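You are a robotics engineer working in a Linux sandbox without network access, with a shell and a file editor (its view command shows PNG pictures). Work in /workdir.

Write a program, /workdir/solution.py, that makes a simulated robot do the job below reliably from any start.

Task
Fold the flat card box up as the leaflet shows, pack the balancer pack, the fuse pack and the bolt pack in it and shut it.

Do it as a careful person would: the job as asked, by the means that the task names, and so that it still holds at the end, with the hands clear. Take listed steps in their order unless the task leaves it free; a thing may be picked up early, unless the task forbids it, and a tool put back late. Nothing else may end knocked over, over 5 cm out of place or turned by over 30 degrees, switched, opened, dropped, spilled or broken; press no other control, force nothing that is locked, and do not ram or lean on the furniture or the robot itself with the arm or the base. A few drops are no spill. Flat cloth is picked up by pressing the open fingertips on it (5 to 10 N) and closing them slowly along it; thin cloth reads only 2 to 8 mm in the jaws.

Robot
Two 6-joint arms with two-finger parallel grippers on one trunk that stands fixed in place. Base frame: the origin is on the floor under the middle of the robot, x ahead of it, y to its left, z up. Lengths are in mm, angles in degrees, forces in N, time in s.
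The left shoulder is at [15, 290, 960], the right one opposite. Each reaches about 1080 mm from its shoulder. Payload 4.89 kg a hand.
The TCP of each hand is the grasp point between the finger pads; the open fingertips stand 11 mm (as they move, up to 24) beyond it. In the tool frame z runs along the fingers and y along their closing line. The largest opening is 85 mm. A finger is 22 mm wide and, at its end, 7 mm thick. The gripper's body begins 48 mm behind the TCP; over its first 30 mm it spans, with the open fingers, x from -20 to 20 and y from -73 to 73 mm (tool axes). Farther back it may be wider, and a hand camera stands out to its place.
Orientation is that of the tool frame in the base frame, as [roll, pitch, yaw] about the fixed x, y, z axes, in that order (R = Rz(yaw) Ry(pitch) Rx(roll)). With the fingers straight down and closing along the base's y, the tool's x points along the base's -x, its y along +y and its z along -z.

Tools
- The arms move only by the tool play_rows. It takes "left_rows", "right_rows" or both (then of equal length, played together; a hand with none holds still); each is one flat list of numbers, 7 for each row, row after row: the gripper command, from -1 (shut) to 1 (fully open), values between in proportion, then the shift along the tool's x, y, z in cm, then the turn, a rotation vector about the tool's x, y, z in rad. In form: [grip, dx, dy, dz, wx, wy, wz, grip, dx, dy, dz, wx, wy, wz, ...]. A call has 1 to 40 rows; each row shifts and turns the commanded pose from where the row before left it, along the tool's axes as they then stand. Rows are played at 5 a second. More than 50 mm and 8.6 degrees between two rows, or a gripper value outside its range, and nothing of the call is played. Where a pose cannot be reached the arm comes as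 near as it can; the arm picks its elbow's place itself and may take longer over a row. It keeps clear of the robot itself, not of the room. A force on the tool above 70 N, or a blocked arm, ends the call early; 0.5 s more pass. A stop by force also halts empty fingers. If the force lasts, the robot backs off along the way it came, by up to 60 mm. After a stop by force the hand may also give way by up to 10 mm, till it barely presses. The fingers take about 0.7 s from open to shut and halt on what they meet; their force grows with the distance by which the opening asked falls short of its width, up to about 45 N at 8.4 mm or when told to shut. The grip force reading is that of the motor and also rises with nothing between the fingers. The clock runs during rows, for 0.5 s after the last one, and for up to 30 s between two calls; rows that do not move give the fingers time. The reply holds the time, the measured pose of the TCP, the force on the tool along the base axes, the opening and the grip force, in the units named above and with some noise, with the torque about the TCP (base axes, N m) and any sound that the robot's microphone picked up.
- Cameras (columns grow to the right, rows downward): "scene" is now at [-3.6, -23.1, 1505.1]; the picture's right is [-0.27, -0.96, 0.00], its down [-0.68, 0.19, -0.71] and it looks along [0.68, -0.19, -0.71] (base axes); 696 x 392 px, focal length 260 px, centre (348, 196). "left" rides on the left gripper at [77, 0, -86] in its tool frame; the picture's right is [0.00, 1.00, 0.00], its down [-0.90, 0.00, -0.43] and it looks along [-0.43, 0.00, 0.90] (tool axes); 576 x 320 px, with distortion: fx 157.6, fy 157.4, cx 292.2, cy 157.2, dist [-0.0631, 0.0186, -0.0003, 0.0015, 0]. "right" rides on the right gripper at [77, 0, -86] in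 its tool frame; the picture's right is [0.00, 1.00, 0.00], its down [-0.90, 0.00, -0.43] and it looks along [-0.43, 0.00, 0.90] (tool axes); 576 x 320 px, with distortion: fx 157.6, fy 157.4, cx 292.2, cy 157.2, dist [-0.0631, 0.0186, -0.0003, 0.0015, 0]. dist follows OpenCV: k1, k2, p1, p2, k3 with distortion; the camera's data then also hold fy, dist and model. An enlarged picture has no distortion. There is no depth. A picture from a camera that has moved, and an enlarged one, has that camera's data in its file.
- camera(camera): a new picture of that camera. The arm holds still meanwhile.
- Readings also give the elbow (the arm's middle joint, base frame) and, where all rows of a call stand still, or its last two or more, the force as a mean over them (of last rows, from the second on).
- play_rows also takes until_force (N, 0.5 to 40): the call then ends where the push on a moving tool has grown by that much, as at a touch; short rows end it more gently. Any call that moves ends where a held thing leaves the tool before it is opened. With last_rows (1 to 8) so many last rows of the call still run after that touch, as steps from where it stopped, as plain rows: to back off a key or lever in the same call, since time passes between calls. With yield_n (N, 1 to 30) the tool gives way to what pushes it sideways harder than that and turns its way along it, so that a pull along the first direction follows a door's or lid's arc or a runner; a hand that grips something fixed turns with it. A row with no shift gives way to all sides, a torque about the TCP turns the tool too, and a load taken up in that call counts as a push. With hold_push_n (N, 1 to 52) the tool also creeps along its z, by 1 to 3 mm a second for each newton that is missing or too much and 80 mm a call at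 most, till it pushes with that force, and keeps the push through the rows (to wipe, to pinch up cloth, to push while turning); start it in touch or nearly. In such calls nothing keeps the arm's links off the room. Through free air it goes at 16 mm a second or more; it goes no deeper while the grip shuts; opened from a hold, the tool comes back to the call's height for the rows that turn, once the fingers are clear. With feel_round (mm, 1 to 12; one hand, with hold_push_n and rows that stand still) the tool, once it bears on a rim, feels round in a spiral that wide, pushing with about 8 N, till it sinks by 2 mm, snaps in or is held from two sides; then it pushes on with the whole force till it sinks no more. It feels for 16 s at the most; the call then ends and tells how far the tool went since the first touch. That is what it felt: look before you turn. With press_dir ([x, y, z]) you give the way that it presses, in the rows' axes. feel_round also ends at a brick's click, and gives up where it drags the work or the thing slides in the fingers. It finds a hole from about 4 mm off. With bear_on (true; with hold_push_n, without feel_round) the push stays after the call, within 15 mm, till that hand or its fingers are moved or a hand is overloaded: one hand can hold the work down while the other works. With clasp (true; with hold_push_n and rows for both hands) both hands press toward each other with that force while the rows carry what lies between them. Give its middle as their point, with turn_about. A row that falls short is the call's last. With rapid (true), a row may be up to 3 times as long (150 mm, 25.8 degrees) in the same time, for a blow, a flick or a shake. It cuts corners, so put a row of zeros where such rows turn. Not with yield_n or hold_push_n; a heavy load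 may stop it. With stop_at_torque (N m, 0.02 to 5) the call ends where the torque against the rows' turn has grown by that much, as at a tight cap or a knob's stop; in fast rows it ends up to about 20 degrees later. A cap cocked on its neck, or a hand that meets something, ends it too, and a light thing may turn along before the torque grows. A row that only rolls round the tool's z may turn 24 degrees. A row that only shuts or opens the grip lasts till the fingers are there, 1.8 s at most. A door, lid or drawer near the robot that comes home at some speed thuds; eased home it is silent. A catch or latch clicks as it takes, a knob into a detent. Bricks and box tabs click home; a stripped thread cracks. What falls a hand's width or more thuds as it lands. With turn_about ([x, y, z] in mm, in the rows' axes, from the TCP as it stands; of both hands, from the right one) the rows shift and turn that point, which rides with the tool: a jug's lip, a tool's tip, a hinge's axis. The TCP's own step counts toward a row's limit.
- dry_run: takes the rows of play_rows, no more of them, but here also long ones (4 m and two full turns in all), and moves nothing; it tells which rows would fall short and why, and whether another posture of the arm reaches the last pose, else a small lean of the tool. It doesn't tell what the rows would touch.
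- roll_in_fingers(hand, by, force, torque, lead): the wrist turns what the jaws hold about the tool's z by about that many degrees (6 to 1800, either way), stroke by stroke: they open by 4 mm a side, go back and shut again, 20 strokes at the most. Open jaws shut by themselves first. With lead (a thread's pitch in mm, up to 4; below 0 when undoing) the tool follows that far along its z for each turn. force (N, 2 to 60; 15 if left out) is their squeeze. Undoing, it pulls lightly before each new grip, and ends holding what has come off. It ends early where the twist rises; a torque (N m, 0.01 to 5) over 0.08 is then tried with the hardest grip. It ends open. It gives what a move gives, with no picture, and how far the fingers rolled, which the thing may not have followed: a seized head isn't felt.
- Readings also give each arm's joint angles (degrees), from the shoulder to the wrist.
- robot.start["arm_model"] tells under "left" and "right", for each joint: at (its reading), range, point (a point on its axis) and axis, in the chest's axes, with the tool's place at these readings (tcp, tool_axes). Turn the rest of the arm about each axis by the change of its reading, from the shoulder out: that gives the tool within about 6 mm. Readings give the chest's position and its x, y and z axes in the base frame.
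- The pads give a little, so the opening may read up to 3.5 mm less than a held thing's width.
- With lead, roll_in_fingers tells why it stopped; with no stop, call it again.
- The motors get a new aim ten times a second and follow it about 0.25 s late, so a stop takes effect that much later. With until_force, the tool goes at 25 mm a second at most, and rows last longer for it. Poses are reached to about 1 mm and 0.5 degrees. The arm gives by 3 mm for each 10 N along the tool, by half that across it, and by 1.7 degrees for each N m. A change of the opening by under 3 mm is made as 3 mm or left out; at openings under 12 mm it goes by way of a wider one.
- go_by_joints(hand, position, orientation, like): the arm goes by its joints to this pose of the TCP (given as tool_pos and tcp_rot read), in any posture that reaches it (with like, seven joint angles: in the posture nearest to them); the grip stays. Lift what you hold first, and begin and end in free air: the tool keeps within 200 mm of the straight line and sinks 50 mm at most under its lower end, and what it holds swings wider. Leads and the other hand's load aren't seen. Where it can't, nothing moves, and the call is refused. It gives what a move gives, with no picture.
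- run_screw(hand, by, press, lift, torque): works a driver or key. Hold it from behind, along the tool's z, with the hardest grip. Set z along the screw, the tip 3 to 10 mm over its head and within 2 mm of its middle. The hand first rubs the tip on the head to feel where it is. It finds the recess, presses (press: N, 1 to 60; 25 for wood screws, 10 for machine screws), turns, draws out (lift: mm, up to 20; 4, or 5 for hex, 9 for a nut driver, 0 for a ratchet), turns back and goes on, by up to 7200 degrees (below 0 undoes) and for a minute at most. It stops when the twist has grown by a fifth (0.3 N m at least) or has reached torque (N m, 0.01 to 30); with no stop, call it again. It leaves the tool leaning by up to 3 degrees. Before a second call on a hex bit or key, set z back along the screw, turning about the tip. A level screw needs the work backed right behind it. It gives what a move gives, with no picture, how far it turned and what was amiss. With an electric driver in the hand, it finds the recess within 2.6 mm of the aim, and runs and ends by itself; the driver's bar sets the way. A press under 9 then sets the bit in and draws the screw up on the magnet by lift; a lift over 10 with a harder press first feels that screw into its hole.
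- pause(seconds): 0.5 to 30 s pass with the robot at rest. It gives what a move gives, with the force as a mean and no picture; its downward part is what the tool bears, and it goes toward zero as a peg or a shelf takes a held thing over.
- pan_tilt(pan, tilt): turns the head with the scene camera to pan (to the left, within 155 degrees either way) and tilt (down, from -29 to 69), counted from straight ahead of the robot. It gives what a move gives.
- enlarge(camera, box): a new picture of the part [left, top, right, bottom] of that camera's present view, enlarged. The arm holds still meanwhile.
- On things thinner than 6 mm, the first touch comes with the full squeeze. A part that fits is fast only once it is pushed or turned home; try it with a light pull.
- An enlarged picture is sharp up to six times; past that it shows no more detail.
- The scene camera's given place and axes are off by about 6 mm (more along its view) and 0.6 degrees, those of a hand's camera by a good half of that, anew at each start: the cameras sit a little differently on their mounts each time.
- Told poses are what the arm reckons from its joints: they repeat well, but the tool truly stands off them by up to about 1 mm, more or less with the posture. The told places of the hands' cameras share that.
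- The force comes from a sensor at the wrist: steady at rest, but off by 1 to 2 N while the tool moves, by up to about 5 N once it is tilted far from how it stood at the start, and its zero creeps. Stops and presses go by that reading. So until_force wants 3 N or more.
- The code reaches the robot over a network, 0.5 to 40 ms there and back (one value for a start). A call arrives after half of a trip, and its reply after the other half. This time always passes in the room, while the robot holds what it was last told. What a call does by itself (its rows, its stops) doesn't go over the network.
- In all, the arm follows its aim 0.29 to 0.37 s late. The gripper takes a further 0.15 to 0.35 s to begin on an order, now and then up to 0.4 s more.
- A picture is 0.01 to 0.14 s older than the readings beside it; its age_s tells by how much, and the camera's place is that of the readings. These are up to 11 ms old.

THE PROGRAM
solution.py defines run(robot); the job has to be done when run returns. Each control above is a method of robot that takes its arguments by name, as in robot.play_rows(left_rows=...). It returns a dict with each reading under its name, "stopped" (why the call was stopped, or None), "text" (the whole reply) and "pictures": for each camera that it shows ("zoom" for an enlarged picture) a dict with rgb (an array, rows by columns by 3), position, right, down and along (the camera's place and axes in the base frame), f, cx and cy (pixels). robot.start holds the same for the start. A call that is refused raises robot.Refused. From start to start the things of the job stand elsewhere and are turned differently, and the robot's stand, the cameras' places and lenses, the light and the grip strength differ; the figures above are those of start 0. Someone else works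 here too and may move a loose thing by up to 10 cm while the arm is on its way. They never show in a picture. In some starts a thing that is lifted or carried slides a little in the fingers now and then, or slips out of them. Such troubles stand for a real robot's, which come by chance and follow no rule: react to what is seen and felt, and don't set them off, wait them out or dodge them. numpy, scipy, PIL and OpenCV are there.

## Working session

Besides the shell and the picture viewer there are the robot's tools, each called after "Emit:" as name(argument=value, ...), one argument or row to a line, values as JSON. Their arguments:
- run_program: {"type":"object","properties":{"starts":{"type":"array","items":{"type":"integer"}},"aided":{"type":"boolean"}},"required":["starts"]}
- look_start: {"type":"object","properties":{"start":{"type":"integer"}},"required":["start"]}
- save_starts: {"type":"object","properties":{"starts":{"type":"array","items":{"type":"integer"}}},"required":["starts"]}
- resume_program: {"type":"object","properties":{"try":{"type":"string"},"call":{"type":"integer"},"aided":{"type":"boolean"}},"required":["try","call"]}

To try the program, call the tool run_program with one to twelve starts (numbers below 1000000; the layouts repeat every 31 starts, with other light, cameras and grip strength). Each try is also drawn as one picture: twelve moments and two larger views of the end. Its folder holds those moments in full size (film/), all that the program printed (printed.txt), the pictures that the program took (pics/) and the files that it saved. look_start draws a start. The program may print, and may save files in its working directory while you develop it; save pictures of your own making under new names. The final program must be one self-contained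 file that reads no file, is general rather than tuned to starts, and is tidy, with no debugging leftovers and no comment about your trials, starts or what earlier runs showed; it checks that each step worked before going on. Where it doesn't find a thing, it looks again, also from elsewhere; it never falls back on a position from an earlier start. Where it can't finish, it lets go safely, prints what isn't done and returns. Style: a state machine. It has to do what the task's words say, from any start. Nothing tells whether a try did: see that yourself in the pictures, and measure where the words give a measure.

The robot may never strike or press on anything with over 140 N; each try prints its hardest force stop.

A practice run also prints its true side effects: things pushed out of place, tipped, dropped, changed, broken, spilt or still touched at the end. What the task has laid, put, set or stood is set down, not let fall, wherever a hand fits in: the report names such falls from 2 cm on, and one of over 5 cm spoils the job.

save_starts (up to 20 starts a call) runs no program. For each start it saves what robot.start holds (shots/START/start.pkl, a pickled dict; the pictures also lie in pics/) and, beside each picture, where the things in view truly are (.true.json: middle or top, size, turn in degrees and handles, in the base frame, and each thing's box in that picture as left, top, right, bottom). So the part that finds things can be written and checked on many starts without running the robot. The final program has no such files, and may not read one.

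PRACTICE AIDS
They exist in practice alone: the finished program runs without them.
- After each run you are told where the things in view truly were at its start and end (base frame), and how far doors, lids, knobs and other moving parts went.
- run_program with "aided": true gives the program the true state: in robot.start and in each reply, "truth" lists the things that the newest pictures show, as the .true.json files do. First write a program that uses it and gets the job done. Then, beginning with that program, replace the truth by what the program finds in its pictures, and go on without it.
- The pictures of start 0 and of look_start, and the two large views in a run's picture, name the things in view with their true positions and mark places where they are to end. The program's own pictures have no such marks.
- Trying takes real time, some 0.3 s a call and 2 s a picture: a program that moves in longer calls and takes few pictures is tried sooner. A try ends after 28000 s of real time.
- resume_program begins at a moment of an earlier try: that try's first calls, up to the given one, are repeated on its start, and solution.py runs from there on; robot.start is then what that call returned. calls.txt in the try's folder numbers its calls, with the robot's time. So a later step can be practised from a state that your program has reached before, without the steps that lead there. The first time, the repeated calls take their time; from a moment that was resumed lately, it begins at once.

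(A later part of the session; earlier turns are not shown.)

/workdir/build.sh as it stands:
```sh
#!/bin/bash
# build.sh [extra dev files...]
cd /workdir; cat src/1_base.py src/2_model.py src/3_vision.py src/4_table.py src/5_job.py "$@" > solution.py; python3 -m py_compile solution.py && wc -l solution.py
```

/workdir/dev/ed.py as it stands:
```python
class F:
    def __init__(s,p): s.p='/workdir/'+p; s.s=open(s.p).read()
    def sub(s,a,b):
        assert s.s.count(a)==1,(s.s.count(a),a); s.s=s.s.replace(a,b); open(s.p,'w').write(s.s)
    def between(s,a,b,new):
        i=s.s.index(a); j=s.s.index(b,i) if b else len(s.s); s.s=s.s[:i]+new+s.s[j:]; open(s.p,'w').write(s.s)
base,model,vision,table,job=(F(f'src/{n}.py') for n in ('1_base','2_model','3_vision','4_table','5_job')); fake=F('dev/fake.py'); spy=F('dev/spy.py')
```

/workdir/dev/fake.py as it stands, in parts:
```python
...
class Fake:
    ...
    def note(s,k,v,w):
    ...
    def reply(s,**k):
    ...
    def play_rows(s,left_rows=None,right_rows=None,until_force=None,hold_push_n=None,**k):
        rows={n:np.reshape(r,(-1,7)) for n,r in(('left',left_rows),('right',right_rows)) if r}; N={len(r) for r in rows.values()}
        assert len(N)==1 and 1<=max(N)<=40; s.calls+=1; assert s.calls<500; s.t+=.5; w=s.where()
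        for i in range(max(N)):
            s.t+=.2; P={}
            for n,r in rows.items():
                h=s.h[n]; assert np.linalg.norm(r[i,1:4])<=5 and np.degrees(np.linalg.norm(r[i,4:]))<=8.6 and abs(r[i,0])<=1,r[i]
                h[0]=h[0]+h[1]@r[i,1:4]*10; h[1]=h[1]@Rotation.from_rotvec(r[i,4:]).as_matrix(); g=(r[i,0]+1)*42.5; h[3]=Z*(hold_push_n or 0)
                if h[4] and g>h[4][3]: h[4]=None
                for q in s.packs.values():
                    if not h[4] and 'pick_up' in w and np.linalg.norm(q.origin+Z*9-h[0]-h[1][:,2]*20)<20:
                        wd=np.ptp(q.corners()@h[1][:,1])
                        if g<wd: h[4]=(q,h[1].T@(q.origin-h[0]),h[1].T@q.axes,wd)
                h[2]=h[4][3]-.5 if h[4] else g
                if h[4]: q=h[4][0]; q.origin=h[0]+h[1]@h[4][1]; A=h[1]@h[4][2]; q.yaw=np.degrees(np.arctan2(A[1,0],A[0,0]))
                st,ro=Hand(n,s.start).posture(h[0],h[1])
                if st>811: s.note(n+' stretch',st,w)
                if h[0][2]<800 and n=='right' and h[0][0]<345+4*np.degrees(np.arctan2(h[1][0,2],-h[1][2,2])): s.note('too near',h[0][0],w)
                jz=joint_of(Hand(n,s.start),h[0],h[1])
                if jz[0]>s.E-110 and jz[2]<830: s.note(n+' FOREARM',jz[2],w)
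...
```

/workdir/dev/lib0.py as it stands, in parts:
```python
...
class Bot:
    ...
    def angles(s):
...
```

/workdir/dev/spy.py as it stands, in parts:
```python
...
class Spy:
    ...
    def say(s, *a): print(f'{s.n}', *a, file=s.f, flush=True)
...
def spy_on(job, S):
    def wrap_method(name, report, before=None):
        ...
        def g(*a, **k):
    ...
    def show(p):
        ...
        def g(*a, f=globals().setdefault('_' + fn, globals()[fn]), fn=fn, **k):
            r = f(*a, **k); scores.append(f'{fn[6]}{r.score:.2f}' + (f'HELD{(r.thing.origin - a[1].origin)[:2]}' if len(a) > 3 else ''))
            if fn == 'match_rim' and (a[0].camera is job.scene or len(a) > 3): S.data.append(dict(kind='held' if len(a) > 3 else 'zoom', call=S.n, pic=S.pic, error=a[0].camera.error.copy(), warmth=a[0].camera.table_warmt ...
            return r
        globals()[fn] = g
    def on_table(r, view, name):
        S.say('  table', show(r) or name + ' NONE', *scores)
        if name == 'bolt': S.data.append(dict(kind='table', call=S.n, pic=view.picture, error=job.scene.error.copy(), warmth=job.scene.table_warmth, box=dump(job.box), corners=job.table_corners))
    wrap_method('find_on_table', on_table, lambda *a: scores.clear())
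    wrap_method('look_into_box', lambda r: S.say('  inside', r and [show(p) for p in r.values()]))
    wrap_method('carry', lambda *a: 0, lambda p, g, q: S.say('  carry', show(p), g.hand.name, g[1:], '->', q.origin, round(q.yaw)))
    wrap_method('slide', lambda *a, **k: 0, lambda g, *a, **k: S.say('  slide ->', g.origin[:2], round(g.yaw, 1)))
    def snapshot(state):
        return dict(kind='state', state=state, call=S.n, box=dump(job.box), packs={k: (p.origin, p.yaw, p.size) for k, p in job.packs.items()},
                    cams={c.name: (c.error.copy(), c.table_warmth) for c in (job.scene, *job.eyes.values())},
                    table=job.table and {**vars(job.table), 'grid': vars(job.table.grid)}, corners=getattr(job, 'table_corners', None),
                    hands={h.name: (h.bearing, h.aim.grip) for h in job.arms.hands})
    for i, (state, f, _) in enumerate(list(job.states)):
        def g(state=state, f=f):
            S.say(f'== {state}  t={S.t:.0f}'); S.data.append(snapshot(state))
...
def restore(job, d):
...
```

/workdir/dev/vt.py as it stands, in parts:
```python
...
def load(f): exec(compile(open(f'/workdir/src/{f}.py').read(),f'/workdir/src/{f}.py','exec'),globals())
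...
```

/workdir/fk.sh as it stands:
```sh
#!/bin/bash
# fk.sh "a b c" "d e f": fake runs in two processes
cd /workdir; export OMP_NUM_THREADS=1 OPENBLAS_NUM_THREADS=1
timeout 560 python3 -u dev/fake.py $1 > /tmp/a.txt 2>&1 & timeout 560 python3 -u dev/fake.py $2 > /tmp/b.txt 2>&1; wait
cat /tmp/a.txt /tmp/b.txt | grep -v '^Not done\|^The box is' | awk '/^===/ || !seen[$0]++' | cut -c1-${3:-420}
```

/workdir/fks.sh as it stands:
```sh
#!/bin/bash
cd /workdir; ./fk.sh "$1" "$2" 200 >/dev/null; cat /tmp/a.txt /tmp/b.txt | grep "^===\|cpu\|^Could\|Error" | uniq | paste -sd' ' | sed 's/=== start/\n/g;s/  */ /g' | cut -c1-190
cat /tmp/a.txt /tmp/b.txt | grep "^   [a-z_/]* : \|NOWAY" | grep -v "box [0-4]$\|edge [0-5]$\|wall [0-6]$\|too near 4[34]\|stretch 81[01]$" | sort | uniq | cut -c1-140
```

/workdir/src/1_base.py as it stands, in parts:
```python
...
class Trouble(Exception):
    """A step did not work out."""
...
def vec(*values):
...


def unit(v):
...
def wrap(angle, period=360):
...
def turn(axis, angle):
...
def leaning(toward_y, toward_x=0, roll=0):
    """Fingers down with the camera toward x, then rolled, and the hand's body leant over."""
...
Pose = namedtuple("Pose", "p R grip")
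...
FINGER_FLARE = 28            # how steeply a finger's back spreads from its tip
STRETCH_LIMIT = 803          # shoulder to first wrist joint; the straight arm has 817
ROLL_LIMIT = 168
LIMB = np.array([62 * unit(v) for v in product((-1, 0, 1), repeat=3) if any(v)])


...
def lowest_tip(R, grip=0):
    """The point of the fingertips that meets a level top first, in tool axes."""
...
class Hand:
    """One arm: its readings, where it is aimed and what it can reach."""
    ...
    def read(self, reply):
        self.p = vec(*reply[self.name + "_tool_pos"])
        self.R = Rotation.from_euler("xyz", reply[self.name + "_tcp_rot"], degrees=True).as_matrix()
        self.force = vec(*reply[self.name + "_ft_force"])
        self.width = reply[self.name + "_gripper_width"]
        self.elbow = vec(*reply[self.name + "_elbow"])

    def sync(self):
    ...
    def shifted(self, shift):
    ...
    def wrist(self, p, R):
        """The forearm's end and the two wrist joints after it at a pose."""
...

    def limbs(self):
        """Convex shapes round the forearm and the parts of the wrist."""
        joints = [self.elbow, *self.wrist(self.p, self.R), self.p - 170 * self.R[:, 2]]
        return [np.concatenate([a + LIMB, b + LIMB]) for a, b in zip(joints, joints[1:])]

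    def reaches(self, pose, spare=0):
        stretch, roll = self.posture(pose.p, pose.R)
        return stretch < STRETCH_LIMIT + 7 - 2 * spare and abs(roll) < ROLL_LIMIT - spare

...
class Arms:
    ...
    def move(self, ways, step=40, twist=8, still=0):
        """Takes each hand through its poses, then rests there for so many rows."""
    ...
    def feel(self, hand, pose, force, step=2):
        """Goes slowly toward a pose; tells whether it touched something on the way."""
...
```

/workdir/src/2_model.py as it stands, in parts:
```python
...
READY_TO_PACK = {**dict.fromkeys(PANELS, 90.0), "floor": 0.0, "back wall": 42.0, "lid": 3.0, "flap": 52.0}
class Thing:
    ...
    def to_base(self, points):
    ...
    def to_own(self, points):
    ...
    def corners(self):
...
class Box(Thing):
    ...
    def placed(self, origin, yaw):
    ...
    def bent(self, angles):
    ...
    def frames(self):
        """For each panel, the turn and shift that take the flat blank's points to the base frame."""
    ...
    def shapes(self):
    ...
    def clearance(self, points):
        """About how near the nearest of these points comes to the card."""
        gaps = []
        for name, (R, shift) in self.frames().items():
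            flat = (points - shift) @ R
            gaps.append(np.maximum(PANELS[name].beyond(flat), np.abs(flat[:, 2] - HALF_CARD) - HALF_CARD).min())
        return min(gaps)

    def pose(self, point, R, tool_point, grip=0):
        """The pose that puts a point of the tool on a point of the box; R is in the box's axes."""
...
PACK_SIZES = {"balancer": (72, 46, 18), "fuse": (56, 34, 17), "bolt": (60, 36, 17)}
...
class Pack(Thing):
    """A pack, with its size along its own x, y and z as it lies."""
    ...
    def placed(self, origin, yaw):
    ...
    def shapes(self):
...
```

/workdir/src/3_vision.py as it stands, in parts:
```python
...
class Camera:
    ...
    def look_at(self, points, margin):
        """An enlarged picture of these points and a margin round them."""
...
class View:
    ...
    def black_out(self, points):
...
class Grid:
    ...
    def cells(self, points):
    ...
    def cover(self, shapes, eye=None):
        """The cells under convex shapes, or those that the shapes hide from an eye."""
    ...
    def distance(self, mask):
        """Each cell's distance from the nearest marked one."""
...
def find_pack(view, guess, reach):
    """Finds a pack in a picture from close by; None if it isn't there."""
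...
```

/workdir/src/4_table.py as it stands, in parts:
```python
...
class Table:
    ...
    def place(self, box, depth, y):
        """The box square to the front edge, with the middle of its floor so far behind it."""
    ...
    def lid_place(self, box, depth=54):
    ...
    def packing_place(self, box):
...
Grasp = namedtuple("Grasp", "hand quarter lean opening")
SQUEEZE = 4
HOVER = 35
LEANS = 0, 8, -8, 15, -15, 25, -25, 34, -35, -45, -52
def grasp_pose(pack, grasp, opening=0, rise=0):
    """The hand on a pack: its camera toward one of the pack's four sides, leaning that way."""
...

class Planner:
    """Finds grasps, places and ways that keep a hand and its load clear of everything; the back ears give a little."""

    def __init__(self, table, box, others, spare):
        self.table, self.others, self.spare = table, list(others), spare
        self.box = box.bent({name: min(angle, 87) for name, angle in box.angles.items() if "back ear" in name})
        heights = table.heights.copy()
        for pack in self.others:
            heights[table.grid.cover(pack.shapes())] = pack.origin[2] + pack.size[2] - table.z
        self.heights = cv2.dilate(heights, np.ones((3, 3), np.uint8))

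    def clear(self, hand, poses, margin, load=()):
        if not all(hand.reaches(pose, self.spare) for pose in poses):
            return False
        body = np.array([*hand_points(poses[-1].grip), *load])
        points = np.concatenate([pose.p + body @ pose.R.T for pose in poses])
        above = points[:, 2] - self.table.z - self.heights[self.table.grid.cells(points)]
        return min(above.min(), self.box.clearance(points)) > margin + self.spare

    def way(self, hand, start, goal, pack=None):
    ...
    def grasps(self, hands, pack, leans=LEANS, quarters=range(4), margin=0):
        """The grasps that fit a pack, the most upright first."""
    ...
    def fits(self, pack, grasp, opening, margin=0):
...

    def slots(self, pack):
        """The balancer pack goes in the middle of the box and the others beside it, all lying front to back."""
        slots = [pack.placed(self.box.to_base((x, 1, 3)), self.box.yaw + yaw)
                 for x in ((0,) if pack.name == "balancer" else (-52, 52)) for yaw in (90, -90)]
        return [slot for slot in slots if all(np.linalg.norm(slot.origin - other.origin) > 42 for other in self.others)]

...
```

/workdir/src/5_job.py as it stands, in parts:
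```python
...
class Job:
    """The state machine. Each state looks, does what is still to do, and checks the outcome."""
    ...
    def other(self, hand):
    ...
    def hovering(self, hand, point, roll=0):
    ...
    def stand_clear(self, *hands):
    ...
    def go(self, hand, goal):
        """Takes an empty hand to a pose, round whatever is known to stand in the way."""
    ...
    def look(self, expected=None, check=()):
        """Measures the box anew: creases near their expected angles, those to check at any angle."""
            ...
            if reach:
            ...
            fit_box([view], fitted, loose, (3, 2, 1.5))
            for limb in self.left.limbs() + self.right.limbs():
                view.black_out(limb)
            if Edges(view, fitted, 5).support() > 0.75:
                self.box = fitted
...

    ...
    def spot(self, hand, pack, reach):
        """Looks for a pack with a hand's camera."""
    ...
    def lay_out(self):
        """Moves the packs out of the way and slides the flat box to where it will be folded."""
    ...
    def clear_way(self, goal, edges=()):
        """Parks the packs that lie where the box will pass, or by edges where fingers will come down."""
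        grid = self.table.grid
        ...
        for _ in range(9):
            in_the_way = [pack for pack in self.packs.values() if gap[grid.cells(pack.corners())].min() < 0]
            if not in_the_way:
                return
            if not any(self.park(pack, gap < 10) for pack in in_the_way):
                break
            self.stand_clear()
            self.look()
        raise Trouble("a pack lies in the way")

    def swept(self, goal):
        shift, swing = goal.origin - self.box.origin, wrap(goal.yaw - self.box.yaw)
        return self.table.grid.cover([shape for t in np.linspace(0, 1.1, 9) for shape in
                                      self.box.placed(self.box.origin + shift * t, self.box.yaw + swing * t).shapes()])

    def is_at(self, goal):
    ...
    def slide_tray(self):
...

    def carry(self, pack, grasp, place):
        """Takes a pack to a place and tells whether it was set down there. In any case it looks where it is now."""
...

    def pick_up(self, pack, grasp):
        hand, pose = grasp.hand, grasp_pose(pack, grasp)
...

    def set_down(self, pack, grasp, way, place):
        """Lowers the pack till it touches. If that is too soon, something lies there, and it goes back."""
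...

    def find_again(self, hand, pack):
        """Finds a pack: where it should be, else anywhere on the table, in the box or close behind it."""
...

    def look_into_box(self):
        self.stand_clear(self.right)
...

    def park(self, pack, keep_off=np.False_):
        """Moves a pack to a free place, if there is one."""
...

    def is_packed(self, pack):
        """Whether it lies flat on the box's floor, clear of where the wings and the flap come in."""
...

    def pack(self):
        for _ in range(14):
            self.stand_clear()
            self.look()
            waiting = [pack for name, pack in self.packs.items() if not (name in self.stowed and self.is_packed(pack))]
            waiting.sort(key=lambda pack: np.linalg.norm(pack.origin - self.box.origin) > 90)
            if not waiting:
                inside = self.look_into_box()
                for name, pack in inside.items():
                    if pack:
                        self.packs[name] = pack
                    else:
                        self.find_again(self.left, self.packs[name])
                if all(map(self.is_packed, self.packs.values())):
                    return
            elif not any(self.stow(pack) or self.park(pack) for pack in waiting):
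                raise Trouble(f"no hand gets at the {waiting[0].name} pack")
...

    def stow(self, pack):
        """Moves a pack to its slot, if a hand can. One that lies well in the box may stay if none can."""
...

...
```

```bash
cd /workdir && nproc && cat > dev/mc.py <<'E'
# mc.py N RUN...: displaces one pack at random at the start of packing and plays the planner through with ideal carries
exec(open('/workdir/dev/vt.py').read()); load('4_table'); load('5_job'); exec(open('/workdir/dev/spy.py').read())
cv2.setNumThreads(1)
class R: start=pickle.load(open('/workdir/shots/0/start.pkl','rb'))
rng=np.random.default_rng(1)
for run in sys.argv[2:]:
    D=pickle.load(open(f'/workdir/runs/{run}/data.pkl','rb')); d=[x for x in D if x['kind']=='state' and x['state'].startswith('pack')][0]
    n=bad=0; out=[]; drags=0
    while n<int(sys.argv[1]):
        job=Job(R); restore(job,d); T=job.table; g=T.grid
        name=list(PACK_SIZES)[n%3]; p=job.packs[name]; a=rng.uniform(0,360); q=p.placed(p.origin+turn(Z,a)@X*rng.uniform(60,100),p.yaw+rng.uniform(-12,12))
        c=q.corners(); gap=g.distance(g.cover([job.box.shapes()[0],job.box.shapes()[4]]+[o.shapes()[0] for o in job.packs.values() if o is not p])|(T.heights>0))
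        if gap[g.cells(c)].min()<12 or c[:,1].max()>T.left_end+(110 if p.origin[1]>T.left_end-30 else 0) or (c[:,0]-T.front-T.slope*c[:,1]).min()<5:
            if rng.random()<.01: n+=1
            continue
        n+=1; job.packs[name]=q
        def carry(pack,grasp,place): job.packs[pack.name]=place; return True
        def drag(pack,hand,start,end):
            global drags; drags+=1; job.packs[pack.name]=pack.placed(pack.origin+end.p-start.p,pack.yaw)
        job.carry=carry; job.drag=drag; job.stand_clear=job.look=lambda *a,**k:0; job.look_into_box=lambda:job.packs
        try: job.pack()
        except Trouble as e:
            bad+=1; out.append(f"{name[:2]}/{str(e)[20:22]} {job.box.to_own(q.origin)[:2].round()} d{min(np.linalg.norm((q.origin-h.shoulder)[:2]) for h in job.arms.hands):.0f} g{gap[g.cells(c)].min():.0f}")
    print(run,f'E{T.front:.0f}',bad,'/',n,'drags',drags,'; '.join(out),flush=True)
E
export OMP_NUM_THREADS=1 OPENBLAS_NUM_THREADS=1; time (ls runs | grep "060_\|059_start\(34\|37\|42\|46\|47\|48\|49\)\|056_start1" | timeout 560 xargs -P $(nproc) -n 1 python3 dev/mc.py 12)
```

```text
2
056_start12 E616 0 / 12 drags 0 
056_start13 E673 1 / 12 drags 0 ba/ba [-281.  -78.] d1042 g14
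056_start19 E668 0 / 12 drags 0 
059_start34 E667 3 / 12 drags 0 ba/ba [-167.  -59.] d923 g13; ba/ba [-287.   -4.] d1022 g12; ba/ba [-310. -133.] d1083 g78
059_start37 E671 0 / 12 drags 0 
059_start42 E665 0 / 12 drags 0 
059_start46 E617 1 / 12 drags 0 ba/ba [-326. -142.] d1036 g109
059_start47 E617 2 / 12 drags 0 ba/ba [-380.  -70.] d1083 g47; ba/ba [-372. -101.] d1085 g82
059_start48 E621 1 / 12 drags 0 bo/bo [-377. -193.] d1109 g104
real	9m20.005s
user	8m56.231s
sys	0m0.957s
```

```bash
cd /workdir && cp -r src /tmp/src_bak_060 && cat > /tmp/e3.py <<'E'
exec(open('/workdir/dev/ed.py').read())
base.sub('''        self.elbow = vec(*reply[self.name + "_elbow"])
''','')
base.between('    def limbs(self):','    def reaches(','''    def limbs(self, pose):
        """A row of balls that enclose the forearm and the wrist at a pose."""
        end, first, last = self.wrist(pose.p, pose.R)
        line, stretch = unit(end - self.shoulder), np.linalg.norm(end - self.shoulder)
        along = (stretch ** 2 + UPPER_ARM ** 2 - FOREARM ** 2) / (2 * stretch)
        elbow = self.shoulder + line * along + unit(Z - line * line[2]) * math.sqrt(max(UPPER_ARM ** 2 - along ** 2, 0))
        return np.array([*np.linspace(elbow, end, 7), (end + first) / 2, first, last])[:, None] + BALL

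''')
base.sub('''LIMB = np.array([62 * unit(v) for v in product((-1, 0, 1), repeat=3) if any(v)])
''','''BALL = np.array([58 * unit(v) for v in product((-1, 0, 1), repeat=3) if any(v)])
''')
base.sub('''STRETCH_LIMIT = 803          # shoulder to first wrist joint; the straight arm has 817
''','''UPPER_ARM, FOREARM = 425, 392
STRETCH_LIMIT = 803          # from the shoulder to the forearm's end
''')
job.sub('''            for limb in self.left.limbs() + self.right.limbs():
                view.black_out(limb)
''','''            for ball in np.concatenate([hand.limbs(hand.aim) for hand in self.arms.hands]):
                view.black_out(ball)
''')
table.sub('''        points = np.concatenate([pose.p + body @ pose.R.T for pose in poses])
        above = points[:, 2] - self.table.z - self.heights[self.table.grid.cells(points)]
        return min(above.min(), self.box.clearance(points)) > margin + self.spare
''','''        points = np.concatenate([part for pose in poses for part in (pose.p + body @ pose.R.T, *hand.limbs(pose))])
        above = points[:, 2] - self.table.z - self.heights[self.table.grid.cells(points)]
        by_box = points[((points > self.box_low) & (points < self.box_high)).all(1)]
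        return above.min() > margin + self.spare and self.box.clearance(by_box) > margin + self.spare
''')
table.sub('''        heights = table.heights.copy()
''','''        self.box_low, self.box_high = box.corners().min(0) - 20, box.corners().max(0) + 20
        heights = table.heights.copy()
''')
model.sub('''        gaps = []
        for name, (R, shift) in self.frames().items():
''','''        gaps = []
        for name, (R, shift) in self.frames().items() if len(points) else ():
''')
model.sub('return min(gaps)','return min(gaps, default=math.inf)')
table.sub('''class Planner:
''','''def stroke_pose(pack, stroke, rise=0):
    """The closed fingertips on a point of a pack's top."""
    return Pose(pack.to_base(stroke.point) + Z * rise - stroke.R @ lowest_tip(stroke.R), stroke.R, 0)


class Planner:
''')
table.sub('''SQUEEZE = 4
''','''Stroke = namedtuple("Stroke", "hand point R shift")
SQUEEZE = 4
''')
table.sub('''    def slots(self, pack):
''','''    def stroke(self, hands, pack):
        """A way for a fingertip on a pack's top to draw it along the table to where it can be grasped; or None."""
        length, width, height = pack.size
        points = [vec(x * (length / 2 - 11), y * (width / 2 - 10), height) for x, y in product((0, -1, 1), repeat=2)]
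        shifts = [turn(Z, angle) @ X * -length for length in (100, 50) for angle in (0, -30, 30, -60, 60, -90, 90, -130, 130)]
        for shift in shifts:
            track = [pack.placed(pack.origin + shift * part, pack.yaw) for part in np.linspace(0.15, 1, 7)]
            tops = np.concatenate([place.corners()[1::2] for place in track])
            if (self.heights[self.table.grid.cells(tops)].any() or self.box.clearance(tops - Z * (height - 4)) < 5
                    or not self.table.free[self.table.grid.cells(track[-1].corners())].all()
                    or not any(self.grasps(hands, track[-1], LEANS[:9], margin=3))):
                continue
            for point, lean, hand, roll in product(points, (0, 20, 35, 45, 54), hands, (90, -90)):
                radial = pack.origin - hand.shoulder
                upright = leaning(0, 0, math.degrees(math.atan2(radial[1], radial[0])) + roll)
                stroke = Stroke(hand, point, turn(np.cross(radial, Z), lean) @ upright, shift)
                if self.clear(hand, [stroke_pose(place, stroke) for place in (pack, *track)], 0):
                    return stroke
        return None

    def slots(self, pack):
''')
job.between('''            in_the_way = [pack for pack in self.packs.values() if gap''','    def swept(','''            in_the_way = [pack for pack in self.packs.values() if gap[grid.cells(pack.corners())].min() < 0]
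            to_move = in_the_way + [pack for pack in self.packs.values() if self.is_far_off(pack)]
            if not (any(self.park(pack, gap < 10) for pack in to_move) or any(map(self.draw_out, to_move))):
                break
            self.stand_clear()
            self.look()
        if in_the_way:
            raise Trouble("a pack lies in the way")

    def is_far_off(self, pack):
        """Whether it takes a long, low arm to get at it, for which the open box will leave little room."""
        return all(np.linalg.norm((pack.origin - hand.shoulder)[:2]) > 940 for hand in self.arms.hands)

''')
job.sub('''"""Parks the packs that lie where the box will pass, or by edges where fingers will come down."""''','''"""Parks the packs that lie where the box will pass, by edges where fingers will come down, or far off."""''')
job.between('    def carry(self','    def pick_up(','''    def approach(self, hand, pack, pose):
        """Takes a hand over a pack and gives the pack as seen from there; None if it lies there no more."""
        self.stand_clear(self.other(hand))
        self.go(hand, pose)
        seen = self.spot(hand, pack, 25)
        if not seen or seen.size != pack.size or np.linalg.norm(seen.origin - pack.origin) > 28:
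            return None
        self.packs[pack.name] = seen.placed(seen.origin, pack.yaw + wrap(seen.yaw - pack.yaw, 180))
        return self.packs[pack.name]

    def leave(self, hand, pack):
        """Lifts a hand off a pack and looks where that is now."""
        rises = [hand.shifted(Z * rise) for rise in np.arange(0, self.above(105) - hand.aim.p[2], 5)]
        self.arms.move({hand: [hand.aim, *filter(hand.reaches, rises)][-1:]}, still=1)
        self.find_again(hand, pack)

    def carry(self, pack, grasp, place):
        """Takes a pack to a place and tells whether it was set down there."""
        hand, arrived = grasp.hand, False
        seen = self.approach(hand, pack, grasp_pose(pack, grasp, grasp.opening, HOVER))
        if seen:
            pack, planner = seen, self.planner(seen)
            way = planner.way(hand, *(grasp_pose(where, grasp, -SQUEEZE) for where in (pack, place)), pack)
            try:
                if way and planner.fits(pack, grasp, grasp.opening) and self.pick_up(pack, grasp):
                    arrived = self.set_down(grasp, way, place)
            except Slipped:
                hand.loaded = False
                pack = pack.placed(vec(*hand.p[:2], self.above(0)), pack.yaw)
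        self.leave(hand, place if arrived else pack)
        return arrived

    def draw_out(self, pack):
        """Draws a pack that no grasp fits into the open, if a fingertip gets at it."""
        hands = self.arms.hands
        stroke = not any(self.planner(pack, 3).grasps(hands, pack, LEANS[:9])) and self.planner(pack).stroke(hands, pack)
        if not stroke:
            return False
        hand = stroke.hand
        seen = self.approach(hand, pack, stroke_pose(pack, stroke, 20))
        if seen and self.arms.feel(hand, stroke_pose(seen, stroke, -6), 4):
            self.arms.move({hand: [hand.shifted(stroke.shift - Z)]}, step=6, still=1)
            pack = seen.placed(seen.origin + stroke.shift, seen.yaw)
        self.leave(hand, pack)
        return True

''')
job.sub('def set_down(self, pack, grasp, way, place):','def set_down(self, grasp, way, place):')
job.sub('''            elif not any(self.stow(pack) or self.park(pack) for pack in waiting):''','''            elif not (any(self.stow(pack) or self.park(pack) for pack in waiting) or any(map(self.draw_out, waiting))):''')
spy.sub('''    wrap_method('slide',''','''    wrap_method('draw_out', lambda r, p: r and S.say('  draw_out', show(p), '->', show(job.packs[p.name])))
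    wrap_method('slide',''')
mc=F('dev/mc.py')
mc.between('        def drag(','        job.carry=','''        def drag(pack):
            global drags; hands=job.arms.hands
            s=not any(job.planner(pack,3).grasps(hands,pack,LEANS[:9])) and job.planner(pack).stroke(hands,pack)
            if s: drags+=1; job.packs[pack.name]=pack.placed(pack.origin+s.shift,pack.yaw)
            return bool(s)
''')
mc.sub('job.drag=drag','job.draw_out=drag')
E
python3 /tmp/e3.py; export OMP_NUM_THREADS=1 OPENBLAS_NUM_THREADS=1; time (ls runs | grep "059_start\(34\|46\|47\|48\)\|056_start13\|060_start\(32\|40\|41\|39\|45\)" | timeout 560 xargs -P $(nproc) -n 1 python3 dev/mc.py 12)
```

```text
056_start13 E673 1 / 12 drags 1 ba/ba [-281.  -78.] d1042 g14
059_start34 E667 3 / 12 drags 3 ba/ba [-167.  -59.] d923 g13; ba/ba [-287.   -4.] d1022 g12; ba/ba [-310. -133.] d1083 g78
059_start46 E617 1 / 12 drags 1 ba/ba [-326. -142.] d1036 g109
059_start47 E617 2 / 12 drags 2 ba/ba [-380.  -70.] d1083 g47; ba/ba [-372. -101.] d1085 g82
059_start48 E621 1 / 12 drags 0 bo/bo [-377. -193.] d1109 g104
060_start32 E667 0 / 12 drags 0 
060_start39 E718 1 / 12 drags 3 bo/bo [-197.  106.] d970 g53
060_start40 E619 1 / 12 drags 1 ba/ba [-375. -200.] d1102 g109
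real	9m20.005s
user	9m7.660s
sys	0m0.758s
```

```bash
cd /workdir && cat > /tmp/e4.py <<'E'
exec(open('/workdir/dev/ed.py').read())
job.between('    def pack(self):','    def stow(','''    def pack(self):
        """The balancer pack goes in first, while there is room for the fingers beside it."""
        for _ in range(14):
            self.stand_clear()
            self.look()
            waiting = [pack for name, pack in self.packs.items() if not (name in self.stowed and self.is_packed(pack))]
            if waiting:
                pack = waiting[0]
                beside = [other for other in waiting[1:] if np.linalg.norm(other.origin - pack.origin) < 110]
                if not (self.stow(pack) or self.park(pack) or self.draw_out(pack) or any(map(self.park, beside))):
                    raise Trouble(f"no hand gets at the {pack.name} pack")
            elif self.all_seen_packed():
                return
        raise Trouble("the packs do not come to lie in the box")

''')
job.between('    def look_into_box(self):','    def park(','''    def all_seen_packed(self):
        """Looks into the box from above."""
        self.go(self.left, self.hovering(self.left, (-20, -10, 110)))
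        view = self.eyes[self.left].look_at(self.box.shapes()[0], 15)
        inside = {name: find_pack(view, Pack(name, self.box.to_base(Z * 3), 0), 70) for name in PACK_SIZES}
        for name, pack in inside.items():
            if pack:
                self.packs[name] = pack
            else:
                self.find_again(self.left, self.packs[name])
        return all(map(self.is_packed, self.packs.values()))

''')
spy.sub("wrap_method('look_into_box', lambda r: S.say('  inside', r and [show(p) for p in r.values()]))","wrap_method('all_seen_packed', lambda r: S.say('  inside', r, [show(p) for p in job.packs.values()]))")
mc=F('dev/mc.py'); mc.sub('job.look_into_box=lambda:job.packs','job.all_seen_packed=lambda:True')
E
python3 /tmp/e4.py; grep -n "look_into_box" dev/*.py src/*.py | cut -c1-120; export OMP_NUM_THREADS=1 OPENBLAS_NUM_THREADS=1; timeout 500 python3 -m cProfile -s cumtime dev/mc.py 12 059_start34 | head -40 | cut -c1-150
```

```text
059_start34 E667 0 / 12 drags 3 
         12043901 function calls (12020686 primitive calls) in 8.773 seconds

   Ordered by: cumulative time

   ncalls  tottime  percall  cumtime  percall filename:lineno(function)
    863/1    0.022    0.000    8.785    8.785 {built-in method builtins.exec}
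        1    0.004    0.004    8.785    8.785 mc.py:1(<module>)
       12    0.001    0.000    7.984    0.665 5_job.py:731(pack)
      209    0.003    0.000    7.398    0.035 4_table.py:134(transfer)
     7136    0.016    0.000    5.221    0.001 4_table.py:131(fits)
        5    0.000    0.000    4.949    0.990 5_job.py:718(park)
        5    0.002    0.000    4.439    0.888 4_table.py:168(free_places)
      155    0.003    0.000    4.408    0.028 4_table.py:181(<genexpr>)
      532    0.007    0.000    4.177    0.008 4_table.py:120(grasps)
     7703    0.311    0.000    3.640    0.000 4_table.py:93(clear)
    28920    0.157    0.000    3.370    0.000 4_table.py:68(grasp_pose)
    33369    0.135    0.000    3.232    0.000 1_base.py:60(leaning)
       41    0.001    0.000    2.577    0.063 5_job.py:746(stow)
      188    0.017    0.000    2.431    0.013 4_table.py:102(way)
    33369    0.112    0.000    1.938    0.000 1_base.py:53(tool_axes)
   159046    0.695    0.000    1.880    0.000 1_base.py:46(turn)
     1217    0.252    0.000    1.795    0.001 2_model.py:105(clearance)
    17610    0.238    0.000    1.231    0.000 2_model.py:24(beyond)
       81    0.003    0.000    1.165    0.014 __init__.py:1(<module>)
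    35467    0.339    0.000    1.124    0.000 numeric.py:1556(cross)
    61608    1.110    0.000    1.110    0.000 {method 'reduce' of 'numpy.ufunc' objects}
   270666    0.325    0.000    1.096    0.000 1_base.py:34(unit)
      502    0.001    0.000    1.060    0.002 4_table.py:137(<genexpr>)
    17716    0.006    0.000    0.993    0.000 {method 'max' of 'numpy.ndarray' objects}
    17731    0.004    0.000    0.987    0.000 _methods.py:41(_amax)
   300266    0.445    0.000    0.790    0.000 _linalg.py:2623(norm)
   106408    0.191    0.000    0.713    0.000 numeric.py:1482(moveaxis)
        1    0.000    0.000    0.660    0.660 <string>:1(<module>)
        5    0.000    0.000    0.646    0.129 <string>:4(load)
      374    0.043    0.000    0.591    0.002 1_base.py:172(sweep)
    833/8    0.003    0.000    0.582    0.073 <frozen importlib._bootstrap>:1349(_find_and_load)
    804/8    0.002    0.000    0.581    0.073 <frozen importlib._bootstrap>:1304(_find_and_load_unlocked)
    775/9    0.002    0.000    0.581    0.065 <frozen importlib._bootstrap>:911(_load_unlocked)
    632/9    0.001    0.000    0.580    0.064 <frozen importlib._bootstrap_external>:1017(exec_module)
```

```bash
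cd /workdir && cat > dev/mc.py <<'E'
# mc.py N RUN...: plays the planner through with ideal carries; the pack of one random carry is displaced on the approach
exec(open('/workdir/dev/vt.py').read()); load('4_table'); load('5_job'); exec(open('/workdir/dev/spy.py').read())
cv2.setNumThreads(1)
class R: start=pickle.load(open('/workdir/shots/0/start.pkl','rb'))
rng=np.random.default_rng(int(time.time()))
for run in sys.argv[2:]:
    D=pickle.load(open(f'/workdir/runs/{run}/data.pkl','rb')); d=[x for x in D if x['kind']=='state' and x['state'].startswith('lay the')][0]
    out=[]; drags=0; base=None; most=0; t0=time.time()
    for n in range(int(sys.argv[1])+1):
        job=Job(R); restore(job,d); T=job.table; g=T.grid; log=[]; when=(n-1)%len(base) if n else -1; info=['']
        def displace(p):
            shapes=job.box.shapes() if job.box.angles['back wall']<20 else [job.box.shapes()[0],job.box.shapes()[4]]
            gap=g.distance(g.cover(shapes+[o.shapes()[0] for o in job.packs.values() if o is not p])|(T.heights>0))
            for _ in range(200):
                q=p.placed(p.origin+turn(Z,rng.uniform(0,360))@X*rng.uniform(60,100),p.yaw+rng.uniform(-12,12)); c=q.corners()
                if gap[g.cells(c)].min()<12 or c[:,1].max()>T.left_end+(200 if p.origin[1]>T.left_end-30 else 0) or (c[:,0]-T.front-T.slope*c[:,1]).min()<5: continue
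                job.packs[p.name]=q; info[0]=f"{p.name[:2]}@{when} {q.origin[:2].round()} d{min(np.linalg.norm((q.origin-h.shoulder)[:2]) for h in job.arms.hands):.0f} g{gap[g.cells(c)].min():.0f}"; return
        def carry(pack,grasp,place):
            log.append(f'{pack.name[:2]}:{grasp.hand.name[0]}{grasp.lean}')
            if len(log)-1==when: displace(pack); return False
            job.packs[pack.name]=place; return True
        def drag(pack):
            global drags; hands=job.arms.hands
            s=not any(job.planner(pack,3).grasps(hands,pack,LEANS[:9])) and job.planner(pack).stroke(hands,pack)
            if s:
                log.append(pack.name[:2]+':drag')
                if len(log)-1==when: displace(pack); return True
                drags+=1; job.packs[pack.name]=pack.placed(pack.origin+s.shift,pack.yaw)
            return bool(s)
        def slide(goal,spots): job.box=job.box.placed(goal.origin,goal.yaw)
        job.carry=carry; job.draw_out=drag; job.slide=slide; job.stand_clear=job.look=job.look_over_table=lambda *a,**k:0; job.all_seen_packed=lambda:True
        try:
            job.lay_out(); job.lay_out(); job.box=job.box.bent({**READY_TO_PACK,'back wall':0,'lid':0,'flap':0,'near wing':0,'far wing':0}); job.slide_tray()
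            job.box=T.packing_place(job.box).bent(READY_TO_PACK); early=len(log); job.pack()
        except Trouble as e: out.append(f"{info[0]} {str(e)[-22:]}")
        most=max(most,len(log))
        if not n: base=log; head=' '.join(log[:early]+['|']+log[early:])
    print(run[4:],f'E{T.front:.0f}',head,f'| most {most} drags {drags} {time.time()-t0:.0f}s','; '.join(out),flush=True)
E
export OMP_NUM_THREADS=1 OPENBLAS_NUM_THREADS=1; time (ls runs | grep "060_\|059_start\(34\|37\|42\|46\|47\|48\|49\)\|056_start1" | timeout 570 xargs -P $(nproc) -n 1 python3 dev/mc.py 4)
```

```text
start12 E619 ba:r15 bo:r8 | ba:r0 fu:l0 bo:r8 | most 7 drags 1 12s 
start13 E671 fu:r0 bo:r8 ba:r15 ba:r15 ba:r15 ba:r15 ba:r15 ba:r15 ba:r15 ba:r15 ba:r15 ba:r15 ba:r15 ba:r15 ba:r15 ba:r15 ba:r15 ba:r15 ba:r15 ba:r15 ba:r15 ba:r15 ba:r15 ba:r15 ba:r15 ba:r15 ba:r15 ba:r15 | ba:r8 fu:l8 bo:r15 | most 31 drags 1 387s 
start19 E669 fu:l0 bo:r25 | ba:l8 fu:l0 bo:l15 | most 7 drags 1 16s 
real	9m30.006s
user	6m55.601s
sys	0m0.529s
```

```bash
cd /workdir && cat > /tmp/e5.py <<'E'
exec(open('/workdir/dev/ed.py').read())
job.between('''    def clear_way(''','    def swept(','''    def clear_way(self, goal, edges=()):
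        """Parks the packs that lie where the box will pass, or by edges where fingers will come down.

        It also fetches those that take a long, low arm, since the open box will leave little room for that.
        """
        grid = self.table.grid
        tray = np.concatenate([goal.shapes()[0], self.table.packing_place(self.box).shapes()[0]])
        edges = [*map(goal.to_base, edges), self.table.lid_place(self.box).to_base([(-134, 186, 0), (-134, 243, 0)])]
        gap = np.minimum(grid.distance(self.swept(goal) | grid.cover([tray])) - 16, grid.distance(grid.cover(edges)) - 40)
        far = np.all([np.linalg.norm(grid.points - hand.shoulder, axis=2) > 970 for hand in self.arms.hands], axis=0)
        for _ in range(9):
            in_the_way = [pack for pack in self.packs.values() if gap[grid.cells(pack.corners())].min() < 0]
            far_off = [pack for pack in self.packs.values() if far[grid.cells(pack.origin)]]
            if not (any(self.park(pack, gap < 10) for pack in in_the_way)
                    or any(self.park(pack, (gap < 10) | far) for pack in far_off)
                    or any(map(self.draw_out, in_the_way + far_off))):
                break
            self.stand_clear()
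            self.look()
        if in_the_way:
            raise Trouble("a pack lies in the way")

''')
E
python3 /tmp/e5.py; export OMP_NUM_THREADS=1 OPENBLAS_NUM_THREADS=1; time (ls runs | grep "060_\|059_start\(34\|37\|42\|46\|47\|48\|49\)\|056_start1" | timeout 570 xargs -P $(nproc) -n 1 timeout 150 python3 dev/mc.py 4)
```

```text
start12 E619 ba:r15 bo:r8 | ba:r0 fu:l0 bo:r0 | most 6 drags 0 8s 
start13 E671 fu:r0 bo:r8 ba:r15 | ba:r8 fu:l8 bo:r15 | most 8 drags 0 28s 
start19 E669 fu:l0 bo:r25 | ba:l8 fu:l0 bo:r0 | most 6 drags 0 7s 
start34 E669 bo:r8 fu:r0 ba:r34 | ba:r0 fu:l0 bo:r8 | most 8 drags 1 53s 
start37 E669 ba:l0 bo:l0 fu:r15 | ba:r0 fu:l0 bo:r0 | most 7 drags 0 14s 
start42 E670 fu:l0 bo:l8 ba:r25 | ba:r0 fu:l0 bo:r8 | most 7 drags 0 19s 
start46 E620 bo:r0 ba:r34 | ba:r0 fu:r0 bo:l0 | most 6 drags 0 8s 
start47 E618 ba:r25 | ba:l0 fu:l0 bo:r0 | most 6 drags 1 6s 
start48 E621 bo:r34 | ba:r0 fu:r0 bo:l0 | most 6 drags 1 2s 
start49 E619 ba:r25 | ba:l0 fu:l0 bo:r0 | most 5 drags 0 5s 
start31 E567 | ba:l8 fu:r8 bo:l0 | most 4 drags 0 1s 
start32 E669 fu:r0 bo:l0 ba:r25 | ba:l25 fu:l0 bo:r0 | most 8 drags 1 16s 
start33 E569 | ba:l0 fu:l0 bo:r8 | most 4 drags 0 1s 
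start35 E617 fu:l0 ba:r25 | ba:l0 fu:l0 bo:r0 | most 6 drags 0 8s 
start36 E669 ba:r8 fu:l0 | ba:r0 fu:l0 bo:l15 | most 6 drags 0 14s 
start38 E570 | ba:l0 fu:l0 bo:l0 | most 5 drags 0 2s 
start39 E720 ba:r0 fu:r8 bo:r25 | ba:l8 fu:l0 bo:r25 | most 7 drags 0 54s 
start40 E619 ba:l34 fu:r25 | ba:l0 fu:l0 bo:r0 | most 6 drags 0 8s 
start41 E671 ba:l15 bo:r15 | ba:r0 fu:l0 bo:r0 | most 6 drags 0 11s 
start45 E566 fu:r15 | ba:r0 fu:l25 bo:l0 | most 5 drags 1 6s 
real	4m43.356s
user	4m40.068s
sys	0m3.155s
```

```bash
cd /workdir && cat > /tmp/e6.py <<'E'
exec(open('/workdir/dev/ed.py').read())
fake.sub('''                for q in s.packs.values():
                    c=(np.abs(q.to_own(Q)-Z*9)-vec(*q.size)/2).max(1).min()
                    if c<3 and 'carry' not in w: s.note(n+' '+q.name,3-c,w)''','''                Q=np.concatenate([Q,*Hand(n,s.start).limbs(Pose(h[0],h[1],0))])
                for q in s.packs.values():
                    c=(np.abs(q.to_own(Q)-Z*9)-vec(*q.size)/2).max(1).min()
                    if c<8 and 'carry' not in w and 'draw_out' not in w: s.note(n+' '+q.name,8-c,w)''')
E
python3 /tmp/e6.py; export OMP_NUM_THREADS=1 OPENBLAS_NUM_THREADS=1; time timeout 570 ./fks.sh "0 1 2 3 4 5 6 7 8 9" "10 11 12 13 14 15 16 17 18 19" 2>&1 | cut -c1-260
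```

```text
 0 (560, 100) 636 s, cpu 20 s; ba:l8 fu:r8 bo:l0 
 1 (660, 50) 688 s, cpu 23 s; fu:r0 ba:r25 ba:r0 fu:l0 bo:r0 
 2 (560, 100) 669 s, cpu 23 s; ba:l0 fu:l0 bo:r0 bo:l0 
 3 (660, 0) 709 s, cpu 35 s; bo:r0 fu:r0 ba:r34 ba:r0 fu:l0 bo:r0 
 4 (610, 100) 677 s, cpu 25 s; fu:l0 ba:r25 ba:l0 fu:l0 bo:r0 
 5 (660, 100) 681 s, cpu 26 s; ba:r8 fu:l0 ba:l0 fu:l0 bo:l15 
 6 (660, 50) 699 s, cpu 26 s; ba:l0 bo:l0 fu:r15 ba:r0 fu:l8 bo:r0 
 7 (560, 100) 636 s, cpu 21 s; ba:l0 fu:l0 bo:l0 
 8 (710, 0) 712 s, cpu 45 s; fu:r0 ba:r8 bo:r25 ba:l8 fu:l8 bo:r25 
 9 (610, 100) 705 s, cpu 25 s; ba:l34 fu:r25 fu:l0 ba:l0 fu:l0 bo:r0 
 10 (660, 100) 682 s, cpu 27 s; ba:l25 bo:r25 ba:l0 fu:l0 bo:l15 
 11 (660, 50) 701 s, cpu 25 s; fu:l0 bo:l0 ba:r25 ba:l8 fu:l0 bo:r0 
 12 (610, 50) 696 s, cpu 28 s; ba:r15 bo:r8 ba:l0 fu:l0 fu:l0 bo:r0 
 13 (660, 0) 708 s, cpu 33 s; fu:r0 bo:r0 ba:r15 ba:r0 fu:l8 fu:l15 bo:r0 
 14 (560, 50) 686 s, cpu 25 s; fu:r15 ba:l0 ba:l0 fu:l0 bo:l0 
 15 (610, 0) 681 s, cpu 24 s; bo:r0 ba:r34 ba:r0 fu:r0 bo:l0 
 16 (610, 100) 665 s, cpu 22 s; ba:r25 ba:l0 fu:l0 bo:r0 
 17 (610, 50) 664 s, cpu 21 s; bo:r34 ba:l0 fu:r0 bo:l0 
 18 (610, 100) 668 s, cpu 22 s; ba:r25 ba:l0 fu:l0 bo:r0 
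 19 (660, 100) 687 s, cpu 22 s; fu:l0 bo:r25 ba:l8 fu:l0 bo:r0
   lay_out/slide : left stretch 812
real	4m33.918s
user	8m43.018s
sys	0m1.900s
```

```bash
cd /workdir && ./build.sh dev/spy.py
```

```text
1853 solution.py
```

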